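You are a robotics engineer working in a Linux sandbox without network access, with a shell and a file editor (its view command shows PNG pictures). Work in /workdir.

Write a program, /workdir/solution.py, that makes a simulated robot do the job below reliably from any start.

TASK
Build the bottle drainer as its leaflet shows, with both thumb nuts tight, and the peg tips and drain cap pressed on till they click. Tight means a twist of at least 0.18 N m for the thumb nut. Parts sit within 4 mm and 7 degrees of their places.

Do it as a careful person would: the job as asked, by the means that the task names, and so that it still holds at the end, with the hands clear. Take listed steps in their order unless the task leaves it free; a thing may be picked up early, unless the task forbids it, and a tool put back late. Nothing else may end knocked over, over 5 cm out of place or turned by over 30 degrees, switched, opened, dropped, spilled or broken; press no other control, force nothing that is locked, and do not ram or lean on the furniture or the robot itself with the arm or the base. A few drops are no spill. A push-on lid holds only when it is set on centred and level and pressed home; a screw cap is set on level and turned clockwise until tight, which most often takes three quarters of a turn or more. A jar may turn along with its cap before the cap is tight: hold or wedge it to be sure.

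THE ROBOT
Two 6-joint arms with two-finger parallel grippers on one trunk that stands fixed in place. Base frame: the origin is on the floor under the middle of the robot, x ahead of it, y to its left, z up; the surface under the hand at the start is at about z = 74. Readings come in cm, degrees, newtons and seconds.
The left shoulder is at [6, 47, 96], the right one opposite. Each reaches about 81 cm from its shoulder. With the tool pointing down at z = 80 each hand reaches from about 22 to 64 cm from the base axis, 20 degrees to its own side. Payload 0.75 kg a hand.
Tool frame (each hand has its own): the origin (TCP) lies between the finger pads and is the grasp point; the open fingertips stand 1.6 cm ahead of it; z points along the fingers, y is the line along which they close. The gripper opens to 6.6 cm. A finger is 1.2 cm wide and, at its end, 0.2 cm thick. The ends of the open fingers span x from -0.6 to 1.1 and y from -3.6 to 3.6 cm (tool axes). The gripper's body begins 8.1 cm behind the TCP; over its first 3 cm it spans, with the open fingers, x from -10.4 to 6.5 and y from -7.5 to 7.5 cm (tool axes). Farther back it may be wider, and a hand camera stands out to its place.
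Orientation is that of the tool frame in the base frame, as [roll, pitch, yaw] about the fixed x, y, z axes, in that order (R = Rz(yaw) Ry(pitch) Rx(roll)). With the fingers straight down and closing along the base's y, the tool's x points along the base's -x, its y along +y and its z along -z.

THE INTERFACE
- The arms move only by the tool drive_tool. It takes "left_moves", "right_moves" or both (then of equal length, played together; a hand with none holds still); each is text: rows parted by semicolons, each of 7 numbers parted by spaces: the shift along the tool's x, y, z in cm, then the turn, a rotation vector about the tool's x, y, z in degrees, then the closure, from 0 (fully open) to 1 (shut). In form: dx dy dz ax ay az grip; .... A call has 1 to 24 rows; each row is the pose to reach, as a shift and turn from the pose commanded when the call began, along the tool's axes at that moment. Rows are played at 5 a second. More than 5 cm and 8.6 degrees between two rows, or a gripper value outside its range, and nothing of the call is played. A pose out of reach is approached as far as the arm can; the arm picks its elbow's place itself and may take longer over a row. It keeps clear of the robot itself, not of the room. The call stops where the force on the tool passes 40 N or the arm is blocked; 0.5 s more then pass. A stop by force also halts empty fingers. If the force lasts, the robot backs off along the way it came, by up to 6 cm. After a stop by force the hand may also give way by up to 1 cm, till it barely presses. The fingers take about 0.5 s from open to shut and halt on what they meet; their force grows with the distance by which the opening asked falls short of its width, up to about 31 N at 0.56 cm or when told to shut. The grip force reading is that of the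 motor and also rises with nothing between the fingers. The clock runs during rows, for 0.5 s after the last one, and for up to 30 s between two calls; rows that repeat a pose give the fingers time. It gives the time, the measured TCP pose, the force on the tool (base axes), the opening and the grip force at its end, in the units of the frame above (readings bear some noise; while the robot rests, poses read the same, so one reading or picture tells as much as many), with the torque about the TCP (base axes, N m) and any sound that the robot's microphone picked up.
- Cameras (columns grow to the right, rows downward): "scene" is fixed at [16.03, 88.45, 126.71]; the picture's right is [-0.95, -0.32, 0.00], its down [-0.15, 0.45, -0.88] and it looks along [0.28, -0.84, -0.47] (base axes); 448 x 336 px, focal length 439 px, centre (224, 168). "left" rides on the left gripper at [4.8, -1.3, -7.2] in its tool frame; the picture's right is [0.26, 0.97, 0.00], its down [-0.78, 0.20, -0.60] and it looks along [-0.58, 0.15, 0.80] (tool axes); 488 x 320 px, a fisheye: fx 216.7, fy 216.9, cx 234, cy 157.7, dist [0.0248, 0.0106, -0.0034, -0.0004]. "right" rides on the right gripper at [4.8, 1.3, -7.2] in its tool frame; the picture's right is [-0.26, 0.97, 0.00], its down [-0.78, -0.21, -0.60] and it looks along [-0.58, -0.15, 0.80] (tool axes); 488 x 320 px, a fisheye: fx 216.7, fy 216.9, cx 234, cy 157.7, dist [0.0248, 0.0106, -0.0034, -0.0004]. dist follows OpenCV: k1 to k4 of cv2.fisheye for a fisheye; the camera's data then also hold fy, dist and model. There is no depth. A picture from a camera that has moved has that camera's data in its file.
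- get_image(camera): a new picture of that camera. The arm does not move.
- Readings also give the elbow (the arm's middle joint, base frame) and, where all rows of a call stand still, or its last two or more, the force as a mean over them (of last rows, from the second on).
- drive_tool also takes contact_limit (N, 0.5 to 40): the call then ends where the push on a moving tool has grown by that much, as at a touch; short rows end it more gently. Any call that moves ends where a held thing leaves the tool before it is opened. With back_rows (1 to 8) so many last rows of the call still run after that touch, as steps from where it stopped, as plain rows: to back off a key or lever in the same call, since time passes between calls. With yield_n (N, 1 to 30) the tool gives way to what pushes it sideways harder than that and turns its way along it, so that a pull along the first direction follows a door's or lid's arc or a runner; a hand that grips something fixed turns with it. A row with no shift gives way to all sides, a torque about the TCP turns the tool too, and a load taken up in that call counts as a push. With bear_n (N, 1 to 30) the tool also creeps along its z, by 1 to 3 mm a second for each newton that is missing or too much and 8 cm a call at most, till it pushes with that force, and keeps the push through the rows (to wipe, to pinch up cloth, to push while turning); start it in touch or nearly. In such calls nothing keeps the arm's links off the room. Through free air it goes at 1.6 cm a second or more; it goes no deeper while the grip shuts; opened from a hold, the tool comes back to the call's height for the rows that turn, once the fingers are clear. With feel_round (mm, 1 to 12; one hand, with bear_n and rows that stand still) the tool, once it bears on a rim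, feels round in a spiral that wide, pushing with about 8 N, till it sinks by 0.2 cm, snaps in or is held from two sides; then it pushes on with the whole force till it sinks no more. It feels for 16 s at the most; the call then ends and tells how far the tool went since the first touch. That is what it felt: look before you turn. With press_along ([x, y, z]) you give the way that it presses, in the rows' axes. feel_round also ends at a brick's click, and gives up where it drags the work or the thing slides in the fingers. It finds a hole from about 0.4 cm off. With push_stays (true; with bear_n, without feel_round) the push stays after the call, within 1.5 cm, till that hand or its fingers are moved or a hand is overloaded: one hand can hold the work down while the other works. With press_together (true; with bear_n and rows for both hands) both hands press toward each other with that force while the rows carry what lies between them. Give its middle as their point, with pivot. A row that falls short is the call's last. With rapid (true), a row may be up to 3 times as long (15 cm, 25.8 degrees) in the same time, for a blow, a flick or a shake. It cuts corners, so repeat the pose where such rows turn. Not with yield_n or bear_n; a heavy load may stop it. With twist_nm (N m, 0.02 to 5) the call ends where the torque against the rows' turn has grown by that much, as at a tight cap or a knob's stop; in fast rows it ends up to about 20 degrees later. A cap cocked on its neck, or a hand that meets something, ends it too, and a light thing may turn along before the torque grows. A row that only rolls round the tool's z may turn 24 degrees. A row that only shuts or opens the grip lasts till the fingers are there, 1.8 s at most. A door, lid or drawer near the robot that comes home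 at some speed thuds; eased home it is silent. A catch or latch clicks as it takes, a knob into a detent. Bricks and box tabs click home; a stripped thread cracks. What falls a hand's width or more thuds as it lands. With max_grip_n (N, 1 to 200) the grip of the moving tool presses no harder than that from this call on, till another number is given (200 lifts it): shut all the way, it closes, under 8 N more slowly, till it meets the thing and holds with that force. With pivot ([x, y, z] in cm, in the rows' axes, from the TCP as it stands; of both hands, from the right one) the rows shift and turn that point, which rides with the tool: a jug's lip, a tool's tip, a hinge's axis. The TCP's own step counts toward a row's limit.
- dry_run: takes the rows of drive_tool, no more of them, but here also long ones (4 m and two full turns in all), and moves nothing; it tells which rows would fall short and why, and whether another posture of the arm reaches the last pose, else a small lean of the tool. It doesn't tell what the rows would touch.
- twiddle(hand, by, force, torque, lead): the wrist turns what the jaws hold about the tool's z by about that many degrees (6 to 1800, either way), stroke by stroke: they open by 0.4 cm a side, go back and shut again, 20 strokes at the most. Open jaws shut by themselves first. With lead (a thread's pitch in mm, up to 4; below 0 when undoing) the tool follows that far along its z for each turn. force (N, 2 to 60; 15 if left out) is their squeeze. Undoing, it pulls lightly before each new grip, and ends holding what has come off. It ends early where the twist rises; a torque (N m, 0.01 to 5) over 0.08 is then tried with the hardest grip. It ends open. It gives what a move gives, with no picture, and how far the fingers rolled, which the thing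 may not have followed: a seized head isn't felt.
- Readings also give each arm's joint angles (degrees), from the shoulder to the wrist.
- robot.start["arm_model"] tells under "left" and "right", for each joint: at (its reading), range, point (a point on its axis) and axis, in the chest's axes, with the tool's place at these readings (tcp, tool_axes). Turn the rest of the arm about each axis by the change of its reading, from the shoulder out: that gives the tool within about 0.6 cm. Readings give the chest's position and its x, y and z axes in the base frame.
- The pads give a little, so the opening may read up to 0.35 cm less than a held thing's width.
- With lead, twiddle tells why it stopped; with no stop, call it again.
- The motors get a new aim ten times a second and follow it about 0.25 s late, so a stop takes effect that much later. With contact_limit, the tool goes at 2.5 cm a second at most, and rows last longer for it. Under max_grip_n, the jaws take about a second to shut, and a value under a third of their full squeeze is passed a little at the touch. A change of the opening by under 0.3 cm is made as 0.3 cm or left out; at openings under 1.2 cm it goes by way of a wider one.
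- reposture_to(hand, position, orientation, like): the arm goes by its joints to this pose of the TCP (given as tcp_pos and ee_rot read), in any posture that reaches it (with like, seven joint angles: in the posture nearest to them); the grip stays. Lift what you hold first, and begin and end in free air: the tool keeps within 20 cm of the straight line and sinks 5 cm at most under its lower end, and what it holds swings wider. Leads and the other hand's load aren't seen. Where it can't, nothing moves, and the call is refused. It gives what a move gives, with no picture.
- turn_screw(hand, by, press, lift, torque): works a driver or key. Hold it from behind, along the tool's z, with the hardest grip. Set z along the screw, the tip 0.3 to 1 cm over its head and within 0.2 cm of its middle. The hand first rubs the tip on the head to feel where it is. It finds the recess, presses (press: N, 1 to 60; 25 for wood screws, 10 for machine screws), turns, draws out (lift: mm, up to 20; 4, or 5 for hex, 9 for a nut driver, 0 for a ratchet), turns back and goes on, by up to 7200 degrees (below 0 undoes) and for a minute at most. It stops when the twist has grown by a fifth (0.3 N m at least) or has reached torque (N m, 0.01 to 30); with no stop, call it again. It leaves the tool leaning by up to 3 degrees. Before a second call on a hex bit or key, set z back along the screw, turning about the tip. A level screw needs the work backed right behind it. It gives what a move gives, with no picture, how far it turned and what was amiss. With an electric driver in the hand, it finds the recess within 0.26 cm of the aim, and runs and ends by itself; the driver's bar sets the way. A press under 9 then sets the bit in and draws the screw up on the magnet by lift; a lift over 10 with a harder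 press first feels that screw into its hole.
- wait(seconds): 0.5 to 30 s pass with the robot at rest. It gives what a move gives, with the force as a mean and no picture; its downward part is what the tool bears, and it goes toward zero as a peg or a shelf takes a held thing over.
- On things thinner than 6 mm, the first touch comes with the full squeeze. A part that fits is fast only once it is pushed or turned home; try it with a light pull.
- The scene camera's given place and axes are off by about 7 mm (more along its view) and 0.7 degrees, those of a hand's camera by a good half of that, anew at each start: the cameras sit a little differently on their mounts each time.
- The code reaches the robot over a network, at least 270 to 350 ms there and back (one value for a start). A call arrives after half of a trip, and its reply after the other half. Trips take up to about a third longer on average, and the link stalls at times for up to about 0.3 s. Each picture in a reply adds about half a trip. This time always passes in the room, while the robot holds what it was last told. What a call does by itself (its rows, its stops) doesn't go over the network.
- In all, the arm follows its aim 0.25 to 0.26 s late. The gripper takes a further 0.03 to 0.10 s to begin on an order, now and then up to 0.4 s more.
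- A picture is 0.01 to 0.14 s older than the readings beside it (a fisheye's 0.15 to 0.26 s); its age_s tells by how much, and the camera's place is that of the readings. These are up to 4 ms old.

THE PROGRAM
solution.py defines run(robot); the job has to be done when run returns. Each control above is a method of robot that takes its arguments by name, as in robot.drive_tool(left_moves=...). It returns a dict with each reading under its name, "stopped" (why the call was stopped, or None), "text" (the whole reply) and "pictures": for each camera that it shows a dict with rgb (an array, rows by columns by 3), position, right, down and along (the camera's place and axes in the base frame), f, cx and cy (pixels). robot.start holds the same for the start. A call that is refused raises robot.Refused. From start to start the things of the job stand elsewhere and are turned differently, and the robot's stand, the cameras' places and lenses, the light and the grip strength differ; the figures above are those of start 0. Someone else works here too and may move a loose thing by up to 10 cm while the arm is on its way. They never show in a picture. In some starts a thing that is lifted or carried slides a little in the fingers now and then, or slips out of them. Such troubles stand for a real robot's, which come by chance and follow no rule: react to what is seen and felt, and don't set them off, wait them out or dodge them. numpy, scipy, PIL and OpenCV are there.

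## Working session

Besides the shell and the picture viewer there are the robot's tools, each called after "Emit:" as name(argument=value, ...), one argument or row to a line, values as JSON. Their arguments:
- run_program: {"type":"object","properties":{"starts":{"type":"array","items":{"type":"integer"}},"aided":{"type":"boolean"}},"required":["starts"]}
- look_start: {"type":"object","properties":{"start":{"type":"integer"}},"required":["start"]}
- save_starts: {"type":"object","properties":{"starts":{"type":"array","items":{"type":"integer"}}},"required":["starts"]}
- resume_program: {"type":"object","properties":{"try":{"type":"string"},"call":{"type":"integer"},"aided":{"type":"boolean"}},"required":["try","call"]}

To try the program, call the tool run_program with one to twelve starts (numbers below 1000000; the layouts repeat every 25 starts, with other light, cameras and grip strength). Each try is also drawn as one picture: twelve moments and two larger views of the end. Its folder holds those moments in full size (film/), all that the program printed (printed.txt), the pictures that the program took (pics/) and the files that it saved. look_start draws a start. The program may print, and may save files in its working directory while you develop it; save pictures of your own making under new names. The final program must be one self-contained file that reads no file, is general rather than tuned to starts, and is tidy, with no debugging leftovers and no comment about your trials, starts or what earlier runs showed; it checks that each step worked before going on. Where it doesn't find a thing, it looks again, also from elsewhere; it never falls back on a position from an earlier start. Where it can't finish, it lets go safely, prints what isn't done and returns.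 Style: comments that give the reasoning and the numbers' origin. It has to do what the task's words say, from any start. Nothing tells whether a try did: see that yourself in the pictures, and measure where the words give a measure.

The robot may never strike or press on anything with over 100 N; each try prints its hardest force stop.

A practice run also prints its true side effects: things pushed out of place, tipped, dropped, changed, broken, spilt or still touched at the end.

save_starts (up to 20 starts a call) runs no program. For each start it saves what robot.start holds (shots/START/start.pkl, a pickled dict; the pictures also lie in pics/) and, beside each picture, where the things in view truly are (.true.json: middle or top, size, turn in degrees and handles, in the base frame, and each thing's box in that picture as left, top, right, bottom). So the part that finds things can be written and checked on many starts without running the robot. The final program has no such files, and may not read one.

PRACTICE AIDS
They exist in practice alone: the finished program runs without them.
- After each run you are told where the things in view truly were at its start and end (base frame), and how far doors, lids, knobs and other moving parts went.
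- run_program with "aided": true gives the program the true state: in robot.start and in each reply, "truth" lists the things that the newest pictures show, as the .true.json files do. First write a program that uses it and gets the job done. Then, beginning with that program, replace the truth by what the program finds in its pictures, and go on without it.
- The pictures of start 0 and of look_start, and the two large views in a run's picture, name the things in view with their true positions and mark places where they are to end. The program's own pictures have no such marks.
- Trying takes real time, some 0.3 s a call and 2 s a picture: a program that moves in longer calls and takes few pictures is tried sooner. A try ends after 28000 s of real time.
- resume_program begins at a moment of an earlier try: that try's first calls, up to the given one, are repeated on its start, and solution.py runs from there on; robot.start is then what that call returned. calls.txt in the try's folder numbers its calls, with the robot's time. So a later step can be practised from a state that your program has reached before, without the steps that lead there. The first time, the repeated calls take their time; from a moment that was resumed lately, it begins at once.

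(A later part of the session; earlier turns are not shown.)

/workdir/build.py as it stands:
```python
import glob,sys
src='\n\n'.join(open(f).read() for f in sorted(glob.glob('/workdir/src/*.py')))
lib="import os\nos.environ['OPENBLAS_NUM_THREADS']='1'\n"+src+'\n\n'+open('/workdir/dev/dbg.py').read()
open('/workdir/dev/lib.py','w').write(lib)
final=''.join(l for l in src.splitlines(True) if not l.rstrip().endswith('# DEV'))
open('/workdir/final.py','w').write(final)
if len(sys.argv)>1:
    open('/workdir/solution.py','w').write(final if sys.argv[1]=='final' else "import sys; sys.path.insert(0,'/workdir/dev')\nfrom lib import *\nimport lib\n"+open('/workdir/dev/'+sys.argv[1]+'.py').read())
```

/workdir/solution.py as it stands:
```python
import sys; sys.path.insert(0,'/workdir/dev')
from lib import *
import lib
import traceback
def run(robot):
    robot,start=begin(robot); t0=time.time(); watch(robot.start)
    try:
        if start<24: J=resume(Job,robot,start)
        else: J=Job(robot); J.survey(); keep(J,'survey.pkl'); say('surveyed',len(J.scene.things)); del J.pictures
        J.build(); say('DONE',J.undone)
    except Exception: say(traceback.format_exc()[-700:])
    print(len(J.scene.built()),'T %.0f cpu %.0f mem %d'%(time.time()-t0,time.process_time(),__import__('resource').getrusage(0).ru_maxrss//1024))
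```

```bash
cd /workdir && python build.py && awk 'length>120 {print FILENAME": "FNR": "length}' src/*.py | while read l; do f=$(echo $l | cut -d: -f1); n=$(echo $l | cut -d: -f2); line=$(sed -n "${n}p" $f); case "$line" in *"# DEV") ;; *) echo "$f:$n:$line";; esac; done; cat ed.py; cat dev/e6.py; wc -l dev/dbg.py
```

```text
src/b_arm.py: 65:    """The hand's shape and the balls that fill it, as the other hand's camera shows it; the body has 0.6 cm to spare."""
src/b_arm.py: 223:        self.slide(shift(np.clip(miss * (0.6, 0.6, 1), -0.5, 0.5)) @ goal, step, rest=1)  # sideways, part of it is jitter
src/d_shapes.py: 28:            spans = [np.linspace(-h, h, int(h / radius * 1.3 + 1.7)) if h > 0.25 * radius else [0] for h in half - radius]
src/e_parts.py: 28:BAR = Kind('cross bar', 'green', 180, [block(12, 0.74, 0.06, 0.94)] + [rod(1.1, 0, 1, shift(x, 0, 0)) for x in (-12, 12)])
src/f_see.py: 14:    rgb = np.concatenate([sample(p.rgb, p.pixels(spots))[sample(p.free, p.pixels(spots)) > 0.99] for p in pictures]) + 1.0
src/f_see.py: 61:    keep = (sample(picture.free, picture.project(points)) > 0.99) & (norm(points) > 4)  # nearer, small errors loom large
src/f_see.py: 158:            shown = [ramp(sample(cv2.dilate(cv2.erode(level, ring) - level, np.ones((5, 5))), p.pixels(self.points)), 0.08, 0.3)
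src/f_see.py: 176:        found = [(score[i, j], flat(*(self.corner + self.CELL * np.array([i, j])), yaws[which[i, j]])) for i, j in cells]
src/g2_fallen.py: 13:    facing = [p for p in nearest(pictures, face[:3, 3], 6) if between(p.camera[:3, 3] - face[:3, 3], side * T[:3, 2]) < 65]
src/g2_fallen.py: 27:        stack.append(view.votes(kind.colour, anywhere=True) * (view.count > 1) * (known.distance(np.maximum(view.points, (-999, -999, TABLE + 0.5)), 1.0) > 0.4))
src/g2_fallen.py: 60:        return shift(apply(T, middle[:3, 3])) @ turn('z', np.r_[0, 0, yaw]) @ turn('y', np.r_[0, 180, tilt]) @ inv(middle)
src/g2_fallen.py: 76:        T, share, _ = fit_thing(kind, guess, pictures, wobble(kind), guess @ shift(0, 0, kind.height / 2), cover, lenience=0.1)
src/g_scene.py: 12:        return self.pose is not None and self.holder is self.place is None and norm(self.pose[2] - (0, 0, 1, TABLE)) > 0.2
src/g_scene.py: 44:    levels = [sample(p.brightness(0.5), p.pixels(apply(top, [0.9 * ring, 0.15 * ring]))) for p in nearest(pictures, top[:3, 3], 6)]
src/g_scene.py: 109:            return fit_thing(kind, T, nearest(pictures, apply(T, 0.7 * kind.height * EZ), 6), sizes, cover=cover, lenience=0)
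src/g_scene.py: 130:            if thing.kind in COUNTS and thing.place is None and thing.pose is not None and norm((thing.middle() - near)[:2]) < 14:
src/g_scene.py: 134:            seats = [self.base.pose @ place for place in HANDLING[thing.kind].places if not self.fitted(thing.kind, place)]
src/g_scene.py: 137:                if self.lacks(thing.kind) and all(t.pose is None or norm((t.pose - T)[:3, 3]) > 1.5 for t in self.of(thing.kind)):
src/g_scene.py: 148:        views = lru_cache(lambda height: PlanView(pictures, self.mat[:2, 3] + (3, 0), MAT.solid.halves[0, :2] + (9, 8), height))
src/g_scene.py: 174:                self.gather(kind, guesses(kind, height, count + 3, look), pictures, FLAT_SIZES * (2 if kind is BOX else 1))
src/h_rig.py: 53:            return np.c_[path, gap] if (gap >= needed).all() and (arm.slack(path) >= min(arm.slack(ends).min(), 0) - 1).all() else None
src/h_rig.py: 74:                aslant = arm.solve(shift(apply(turn('z', np.arange(0, 360, 60)), (3 + rise / 3, 0, rise))) @ arm.tool(q))
src/h_rig.py: 92:        """Bring an arm to joint angles by a free way, if need be by way of home or after sending the other one there."""
src/h_rig.py: 221:            """A view tells a point's place across its line of sight, if 1.5 cm all round the point are in the picture."""
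src/i_plan.py: 37:    return [(shift(0, 0, height) @ turn('y', side), 0.2 - width / 2, width, 1.5) for height in heights for side in (-90, 90)]
src/i_plan.py: 49:    CAP: Handling([(HERE, 0.4, 2.4, 0), (HERE, 0.8, 2.4, 0.4)], [shift(*SPOUT[0][0], 1.4)], 1.25, 0.85, upset(CAP, 2.4)),
src/i_plan.py: 55:    NUT: Handling([(HERE, 0.35, 2.8, 0)], [shift(*xy, FLOOR + 16) for xy in POST_SOCKETS[0]], 1.05, 0.65, upset(NUT, 2.8)),
src/i_plan.py: 58:    DIVIDER: Handling([(ACROSS @ shift(x, 0, 0), floor, 0.4, abs(x) / 6) for x in (-1.8, 0, 1.8) for floor in (6.4, 3.5)],
src/i_plan.py: 65:    TIP: Handling([(HERE, 0.4, 1.9, 0)], [shift(*xy, FLOOR + 11.8) for xy in PEG_SOCKETS[0]], 1.1, 1.0, upset(TIP, 1.9)),
src/i_plan.py: 165:        first, second, way = grid(np.flatnonzero(take[0] < np.inf), np.flatnonzero(put[0] < np.inf), np.arange(len(turns)))
src/i_plan.py: 229:                best = min(best, (max(cost - 55, 0) ** 2 / 15 + len(met) + 0.05 * pull + 1.5 * (pull > 0), goal, met, space.pieces),
src/j_hands.py: 137:        turned = attitude(*grid(np.arange(0, 71, 5), np.arange(0, 360, 20), np.arange(0, 360, 30))) @ inv(handling.grasps[k])
src/k_fit.py: 53:        """Its own camera hardly tells how far off a small part in a hand is, so the other hand's pictures have the first say."""
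src/k_fit.py: 56:        T, share, _ = fit_thing(kind, arm.part(), pictures, (0.15, 0.15, 0.5, 0, 0, 0), along_view, Solid(self.scene.pieces()), 0.3)
src/k_fit.py: 106:            if off[2] < entry - 0.3 * min(entry, 2) and norm(off[:2]) < 0.8 and (kind in SMALL or self.sinks(arm, seat)):
src/k_fit.py: 163:        T, share, _ = fit_thing(thing.kind, thing.pose, pictures, SEATED_SIZES, None, Solid(self.scene.pieces([thing])), 0.3)
src/k_fit.py: 182:        good = (arm.slack(q) > 1) & (self.clearance(arm, q, self.obstacles(), arm.width) > 0.3) | (np.arange(len(q)) < 2)
src/k_fit.py: 223:        """Make a stroke, or as much of it as leads to two readings in a row of the needed twist; gives the notches made.
src/k_fit.py: 234:            twists.append(reading - np.median([value for at, value in idle if abs(at - k) < 6]) if arm.closure == 1 else 0)
src/l_job.py: 16:            middle, views = (near, ((-7, 0, 0), (3, 7, 70), (3, -7, -70))) if near is not None else (self.scene.mat[:3, 3], (
src/l_job.py: 26:        """Look round a point, then over the whole mat, then for parts that lie any way up, till all are accounted for."""
src/l_job.py: 76:        """Try a step till it works, and tell whether it did. A part that has failed twice is set down and taken anew."""
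src/l_job.py: 95:        """The part for a place and its route: the one in a hand or already in this seat, or else the easiest to bring."""
def sub(f, a, b, n=1):
    f='/workdir/'+(f if '/' in f else __import__('glob').glob('/workdir/src/%s_*.py'%f)[0][9:]); s=open(f).read()
    assert s.count(a)>=1 and (n==0 or s.count(a)==n), (f,a,s.count(a)); open(f,'w').write(s.replace(a,b))
def redef(f, name, text):
    """replace a function or method"""
    import ast,glob
    f=glob.glob('/workdir/src/%s_*.py'%f)[0]; s=open(f).read(); L=s.split('\n')
    n,=[n for n in ast.walk(ast.parse(s)) if isinstance(n,(ast.FunctionDef,ast.ClassDef)) and n.name==name]
    a=min([n.lineno]+[d.lineno for d in n.decorator_list])
    open(f,'w').write('\n'.join(L[:a-1]+(text.strip('\n').split('\n') if text else [])+L[n.end_lineno+(not text):]))
import traceback
def run(robot):
    robot,start=begin(robot); t0=time.time(); watch(robot.start)
    try:
        if start<24: J=resume(Job,robot,start)
        else: J=Job(robot); J.survey(); keep(J,'survey.pkl'); say('surveyed',len(J.scene.things)); del J.pictures
        J.build(); say('DONE',J.undone)
    except Exception: say(traceback.format_exc()[-700:])
    print(len(J.scene.built()),'T %.0f cpu %.0f mem %d'%(time.time()-t0,time.process_time(),__import__('resource').getrusage(0).ru_maxrss//1024))
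134 dev/dbg.py
```

```bash
cd /workdir && cat dev/dbg.py; cat t3.py
```

```text
# dev-only logging, appended after the sources
import sys, os, time, pickle
np.set_printoptions(precision=2, suppress=True, linewidth=220)
cv2.setNumThreads(1)
class Spy:
    def __init__(s, robot):
        s._r = robot; s.start = robot.start; s.Refused = robot.Refused; s.n = 0; s.t = 0; s.truth = robot.start.get('truth'); s.calls = open('spy.pkl', 'wb')
    def __getattr__(s, name):
        f = getattr(s._r, name)
        def g(**kw):
            s.n += 1
            try: o = f(**kw)
            except s.Refused as e:
                say('REFUSED', name, e); raise
            s.t = o.get('t', s.t); s.truth = o.get('truth') or s.truth; watch(o)
            if name != 'get_image':
                extra = [l for l in o['text'].split('\n') if not l.startswith(('left_', 'right_', 'chest', 't:', 'stops so far')) and 'joints allow' not in l]
                if extra: say('  !', [l.replace('; the commanded pose is now the measured one', ' (reset)') for l in extra])
            pickle.dump((s.n, name, kw, {k: v for k, v in o.items() if k not in ('pictures', 'text')}), s.calls); s.calls.flush()
            return o
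        return g
SPY = None; OUT = None
def say(*a):
    if OUT is None: print(*a)
    else: print('[%d %.0fs c%.0f]' % (SPY.n, SPY.t, time.process_time()), *['%.2f' % x if isinstance(x, float) else x for x in a], file=OUT, flush=True)
def begin(robot):
    global SPY, OUT
    OUT = open('out.txt', 'w'); SPY = Spy(robot); return SPY, int(os.getcwd().split('start')[-1])
Arm.__getstate__ = lambda s: {k: v for k, v in s.__dict__.items() if k != 'robot'}
def wr(f, im): cv2.imwrite(f if '/' in f else '/workdir/v/' + f, np.ascontiguousarray(im[..., ::-1]) if im.ndim == 3 else im)
def tile(ims, c):
    ims = list(ims) + [0 * ims[0]] * (-len(ims) % c); return np.vstack([np.hstack(ims[i:i + c]) for i in range(0, len(ims), c)])
def load_data(run):
    arms, pics, S, st = pickle.load(open(f'/workdir/runs/{run}/data.pkl', 'rb'))
    for p in pics: p.camera = p.arm.tool(p.q) @ p.arm.eye(); p.free = free_pixels(p)
    return arms, pics, S, st
def gam(im, g=.7): return (255 * (im / 255.) ** g).astype(np.uint8)
def crop(p, P, half, size=300, items=(), up=EZ):
    """pinhole close-up of world point P (half = half width in cm), with edges of (solid, T) drawn"""
    e = p.camera[:3, 3]; z = unit(P - e); x = unit(np.cross(z, up)); y = np.cross(z, x); d = norm(P - e)
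    v, u = (np.mgrid[:size, :size] + .5) / size * 2 * half - half
    uv = p.pixels(P + u[..., None] * x + v[..., None] * y).astype(np.float32)
    im = gam(cv2.remap(p.rgb, uv, None, cv2.INTER_CUBIC))
    for solid, T in items:
        E, o = solid.edges(apply(inv(T), e), half / size * 16); W = apply(T, E[:, 0]) - e
        for w, oo in zip(W, o):
            c = (np.array([w @ x, w @ y]) / (w @ z) * d + half) / (2 * half) * size - .5
            if abs(c).max() < 2000: cv2.circle(im, tuple(np.int32(c * 16)), 12, (255, 0, 255) if oo else (0, 255, 255), -1, cv2.LINE_AA, 4)
    return im
def refit_survey(s):
    arms, pics, S, st = load_data(f'007_start{s}'); pics = [p for p in pics if p.tag in ('first', 'survey')]
    S = [(a, q, i, T @ shift(0, 0, .1), w) for a, q, i, T, w in S]; calibrate(arms, S, st)
    for p in pics: p.camera = p.arm.tool(p.q) @ p.arm.eye()
    sc = Scene(); sc.base = Thing(BASE, flat(*st[0])); sc.things.append(sc.base); sc.survey(pics)
    return arms, pics, S, st, sc
def _kind(n): return [k for k in globals().values() if isinstance(k, Kind) and k.name == n][0]
Kind.__reduce__ = lambda s: (_kind, (s.name,))
Rig.__getstate__ = Arm.__getstate__
Picture.__getstate__ = lambda s: {**s.__dict__, 'free': None if s.free is None else s.free.astype(bool)}
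def _ps(s, d):
    s.__dict__.update(d)
    if s.free is not None: s.free = s.free.astype(np.float32)
Picture.__setstate__ = _ps
def keep(o, f): pickle.dump(o, open(f, 'wb'))
def survey_pics(s):
    arms, S, st, sc = pickle.load(open(f'/workdir/v/survey{s}.pkl', 'rb'))
    if s >= 12: return pickle.load(open(f'/workdir/runs/009_start{s}/survey.pkl', 'rb')).pictures, sc
    pics = [p for p in load_data(f'007_start{s}')[1] if p.tag in ('first', 'survey')]
    for p in pics: p.arm = arms[p.arm.side == 'right']; p.camera = p.arm.tool(p.q) @ p.arm.eye()
    return pics, sc
Picture.other_arm = None
TR = [0]; ALL = []
def trace(tag, kind, pictures, T, *a):
    TR[0] += 1; say('#%d' % TR[0], tag, kind.name, 'base', [int(100 * getattr(p, 'share', 0)) for p in pictures], *a)
    if OUT is not None:
        os.makedirs('tr', exist_ok=True); keep((tag, kind, pictures, T), 'tr/%d.pkl' % TR[0])
def show_trace(run, ns, size=240, cols=6, f='a.png', draw=True):
    ims = []
    for n in ns:
        r, n = n if isinstance(n, tuple) else (run, n)
        tag, kind, pics, T = pickle.load(open(f'/workdir/runs/{r}/tr/{n}.pkl', 'rb'))
        for p in pics:
            im = crop(p, apply(T, kind.height * .3 * EZ), 15 if kind is BAR else kind.height * .6 + 2.5, size, [(kind.solid, T)] if draw else [])
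            cv2.putText(im, f'{n} {tag} {p.arm.side[0]}', (3, 14), 0, .45, (255, 255, 0), 1); ims.append(im)
    wr(f, tile(ims, cols))
def resume(cls, robot, s):
    job = cls(robot); old, S, st, job.scene = pickle.load(open(f'/workdir/v/survey{s}.pkl', 'rb')); job.stands = st[:1]
    for a, o in zip(job.arms, old): a.errors = o.errors; a.reposture(job.home(a)); a.goal = a.q
    job.sightings = [(job.arms[x[0].side == 'right'],) + tuple(x[1:]) for x in S]
    job.scene.missing = []
    for t in job.scene.things: t.origin = t.pose
    return job
def true_rel(name, P, base):
    """truth of the thing of that name nearest to P, against the true base"""
    b = [t for t in SPY.truth or [] if t['name'] == 'drainer base']; c = [t for t in SPY.truth or [] if name in t['name']]
    if not b or not c: return None
    t = min(c, key=lambda t: norm(np.array(t['centre']) - P)); return base[:3, :3].T @ (np.array(t['centre']) - b[0]['centre'] + (0, 0, 2.2)), t['yaw'] - b[0]['yaw'], t['tilt'], t['foot_top_z']
def replay(run):
    """per call: side, aims of rows, measured q, reply"""
    f = open(f'/workdir/runs/{run}/spy.pkl', 'rb'); aim = {}; out = []
    def q_of(side, pos, rot):
        T = shift(np.array(pos) - (6, 47 if side == 'left' else -47, 96)); T[:3, :3] = Rotation.from_euler('xyz', rot, degrees=True).as_matrix(); return joints(T)
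    while True:
        try: n, name, kw, o = pickle.load(f)
        except EOFError: return out
        if name == 'reposture_to': aim[kw['hand']] = q_of(kw['hand'], kw['position'], kw['orientation'])
        if name == 'drive_tool':
            side = 'left' if 'left_moves' in kw else 'right'; rows = np.array([r.split() for r in kw[side + '_moves'].split(';')], float)
            aims = np.r_[[aim[side]], joints(links(aim[side])[2] @ pose(rows[:, :6]))]; aim[side] = aims[-1]
            out.append((n, side, aims, q_of(side, o[side + '_tcp_pos'], o[side + '_ee_rot']), o))
def legs_text(legs): return '+'.join('%s%.0f' % (l.arm.side[0].upper(), between((l.end @ l.grasp)[:3, 2], -EZ)) + ('s' if l.width == .6 else '') for l in legs)
def true_off(thing, base):
    r = true_rel(thing.kind.name, thing.middle(), base)
    if r is None: return None
    d = r[0] - apply(inv(base), thing.middle())
    return (d, r[2]) if norm(d) < 2.5 else None
KNOWN = {}
def watch(o):
    """tell of things that turn up at a new place, away from the hands"""
    for t in o.get('truth') or []:
        c = np.array(t['centre']); K = KNOWN.setdefault(t['name'], [])
        if all(norm(c - k) > 1 for k in K):
            K.append(c); d = min(norm(c - o[s + '_tcp_pos']) for s in ('left', 'right') if s + '_tcp_pos' in o) if 'left_tcp_pos' in o else -1
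            n = {'saucer hoop': 4, 'bottle peg': 4, 'peg tip': 4, 'square post': 2, 'thumb nut': 2}.get(t['name'], 1)
            if len(K) > n and t['foot_top_z'][0] < 74.7: say('TRUTH', t['name'], c, 'tilt', t['tilt'], 'yaw', t['yaw'], 'hand %.0f' % d)

class Enough(Exception): pass
NTROUBLE = [0]
def troubled(job, step, trouble):
    import traceback
    say('TROUBLE', step.__name__, trouble, [f.name for f in traceback.extract_tb(trouble.__traceback__)[1:]][:5]); NTROUBLE[0] += 1
    if OUT is not None:
        keep((job.arms, job.scene), 'fail%d.pkl' % SPY.n)
        if NTROUBLE[0] > 9 or SPY.t > 3500: raise Enough()
# offline run of the job's planning, with ways, on the saved surveys
import sys; sys.path.insert(0,'dev')
import lib,traceback
from lib import *
lib.say=lib.print=lambda *a: None
class Dry(Job):
    def snap(s,arm,searching=False): 
        p=Picture.__new__(Picture); p.camera=arm.tool()@arm.eye(); p.share=1; V=VIEW[arm.side]; p.__dict__.update(free=V.free,focal=V.focal,centre=V.centre,lens=V.lens,arm=arm,q=arm.q,other_q=s.other(arm).q); return p
    def settle(s,p): pass
    def look_again(s,near): pass
    def stroke(s,nut):
        arm,tools=Job.stroke(s,nut); out.append('r%s%d/%d'%(arm.side[0],4*len(tools),between(tools[0,:3,2],-EZ))); arm.w=2.7; arm.n=0; return arm,tools
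    def take(s,thing,leg,giver=None):
        leg.arm.w=leg.width-.1; out.append({BASE:'|B'}.get(thing.kind,'' if thing.kind is s.kind else '|'+thing.kind.name.split()[-1][:3]+' ')+'>'*bool(giver)+legs_text([leg])+('_' if leg.end[2,3]<74.1 else '')+(str(leg.end[:2,3].round()) if thing.kind is BASE else '')); s.kind=thing.kind
        Job.take(s,thing,leg,giver)
    def insist(s,step,*a):
        def f(*a):
            try: step(*a)
            except Failed as e:
                if not s.whim: out.append('**%s %s**'%(e,[f.name for f in traceback.extract_tb(e.__traceback__)[1:]])); keep((s.arms,s.scene),'v/fail%d.pkl'%layout)
                raise
        return Job.insist(s,f,*a)
def follow(a,path,rest=0):
    if a.slack(np.array(path)).min()<-2.5: raise Failed('slack %.0f'%a.slack(np.array(path)).min())
    a.q=a.goal=path[-1]
def jaws(a,w,rows=2): a.closure=float(np.clip(1-w/OPENING,0,1)); a.width=min(w or a.w,6.6)
def work(a,*q): a.n+=a.closure==1; return (a.n>20)*1.
Arm.work=work; Arm.follow=follow; Arm.jaws=jaws; Arm.play=lambda *a:None; Arm.send=lambda *a:True; Arm.strain=lambda a,*r:setattr(a,"clicks",1) or 0
lib.fit_thing=lambda kind,T,*a,**k:(T,1,np.eye(6)*1e-4); lib.trace=lib.true_off=lambda *a:None
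for s in eval(sys.argv[1]):
    J=pickle.load(open(__import__('glob').glob(f'runs/01[5-9]_start{s}/survey.pkl')[0],'rb')); arms,st,sc=J.arms,J.stands,J.scene; VIEW={p.arm.side:p for p in J.pictures}
    for a in arms: a.view=VIEW[a.side]
    assert not any(t.fallen() for t in sc.things)
    pass; t0=time.process_time(); layout=s
    P=Dry.__new__(Dry); P.arms=arms; P.scene=sc; P.stands=st; P.whim=0; P.dice=np.random.default_rng(1); P.kind=None; P.undone=[]; P.robot=type('R',(),{'Refused':ZeroDivisionError}); sc.missing=[]
    for t in sc.things: t.origin=t.pose
    sc.mat=sc.mat.copy()
    for a in arms: a.goal=a.q=P.home(a); a.held=a.grasp=None; a.closure=0
    out=['%d: %s %d'%(s,sc.base.pose[:2,3].round(),heading(sc.base.pose[:3,0]))]
    try: P.build()
    except Failed as e: out.append('GAVE UP')
    out+=P.undone
    print(' '.join(out).replace('.',''),'%.0fs'%(time.process_time()-t0),flush=True)
import resource; print('mem',resource.getrusage(0).ru_maxrss//1024)
```

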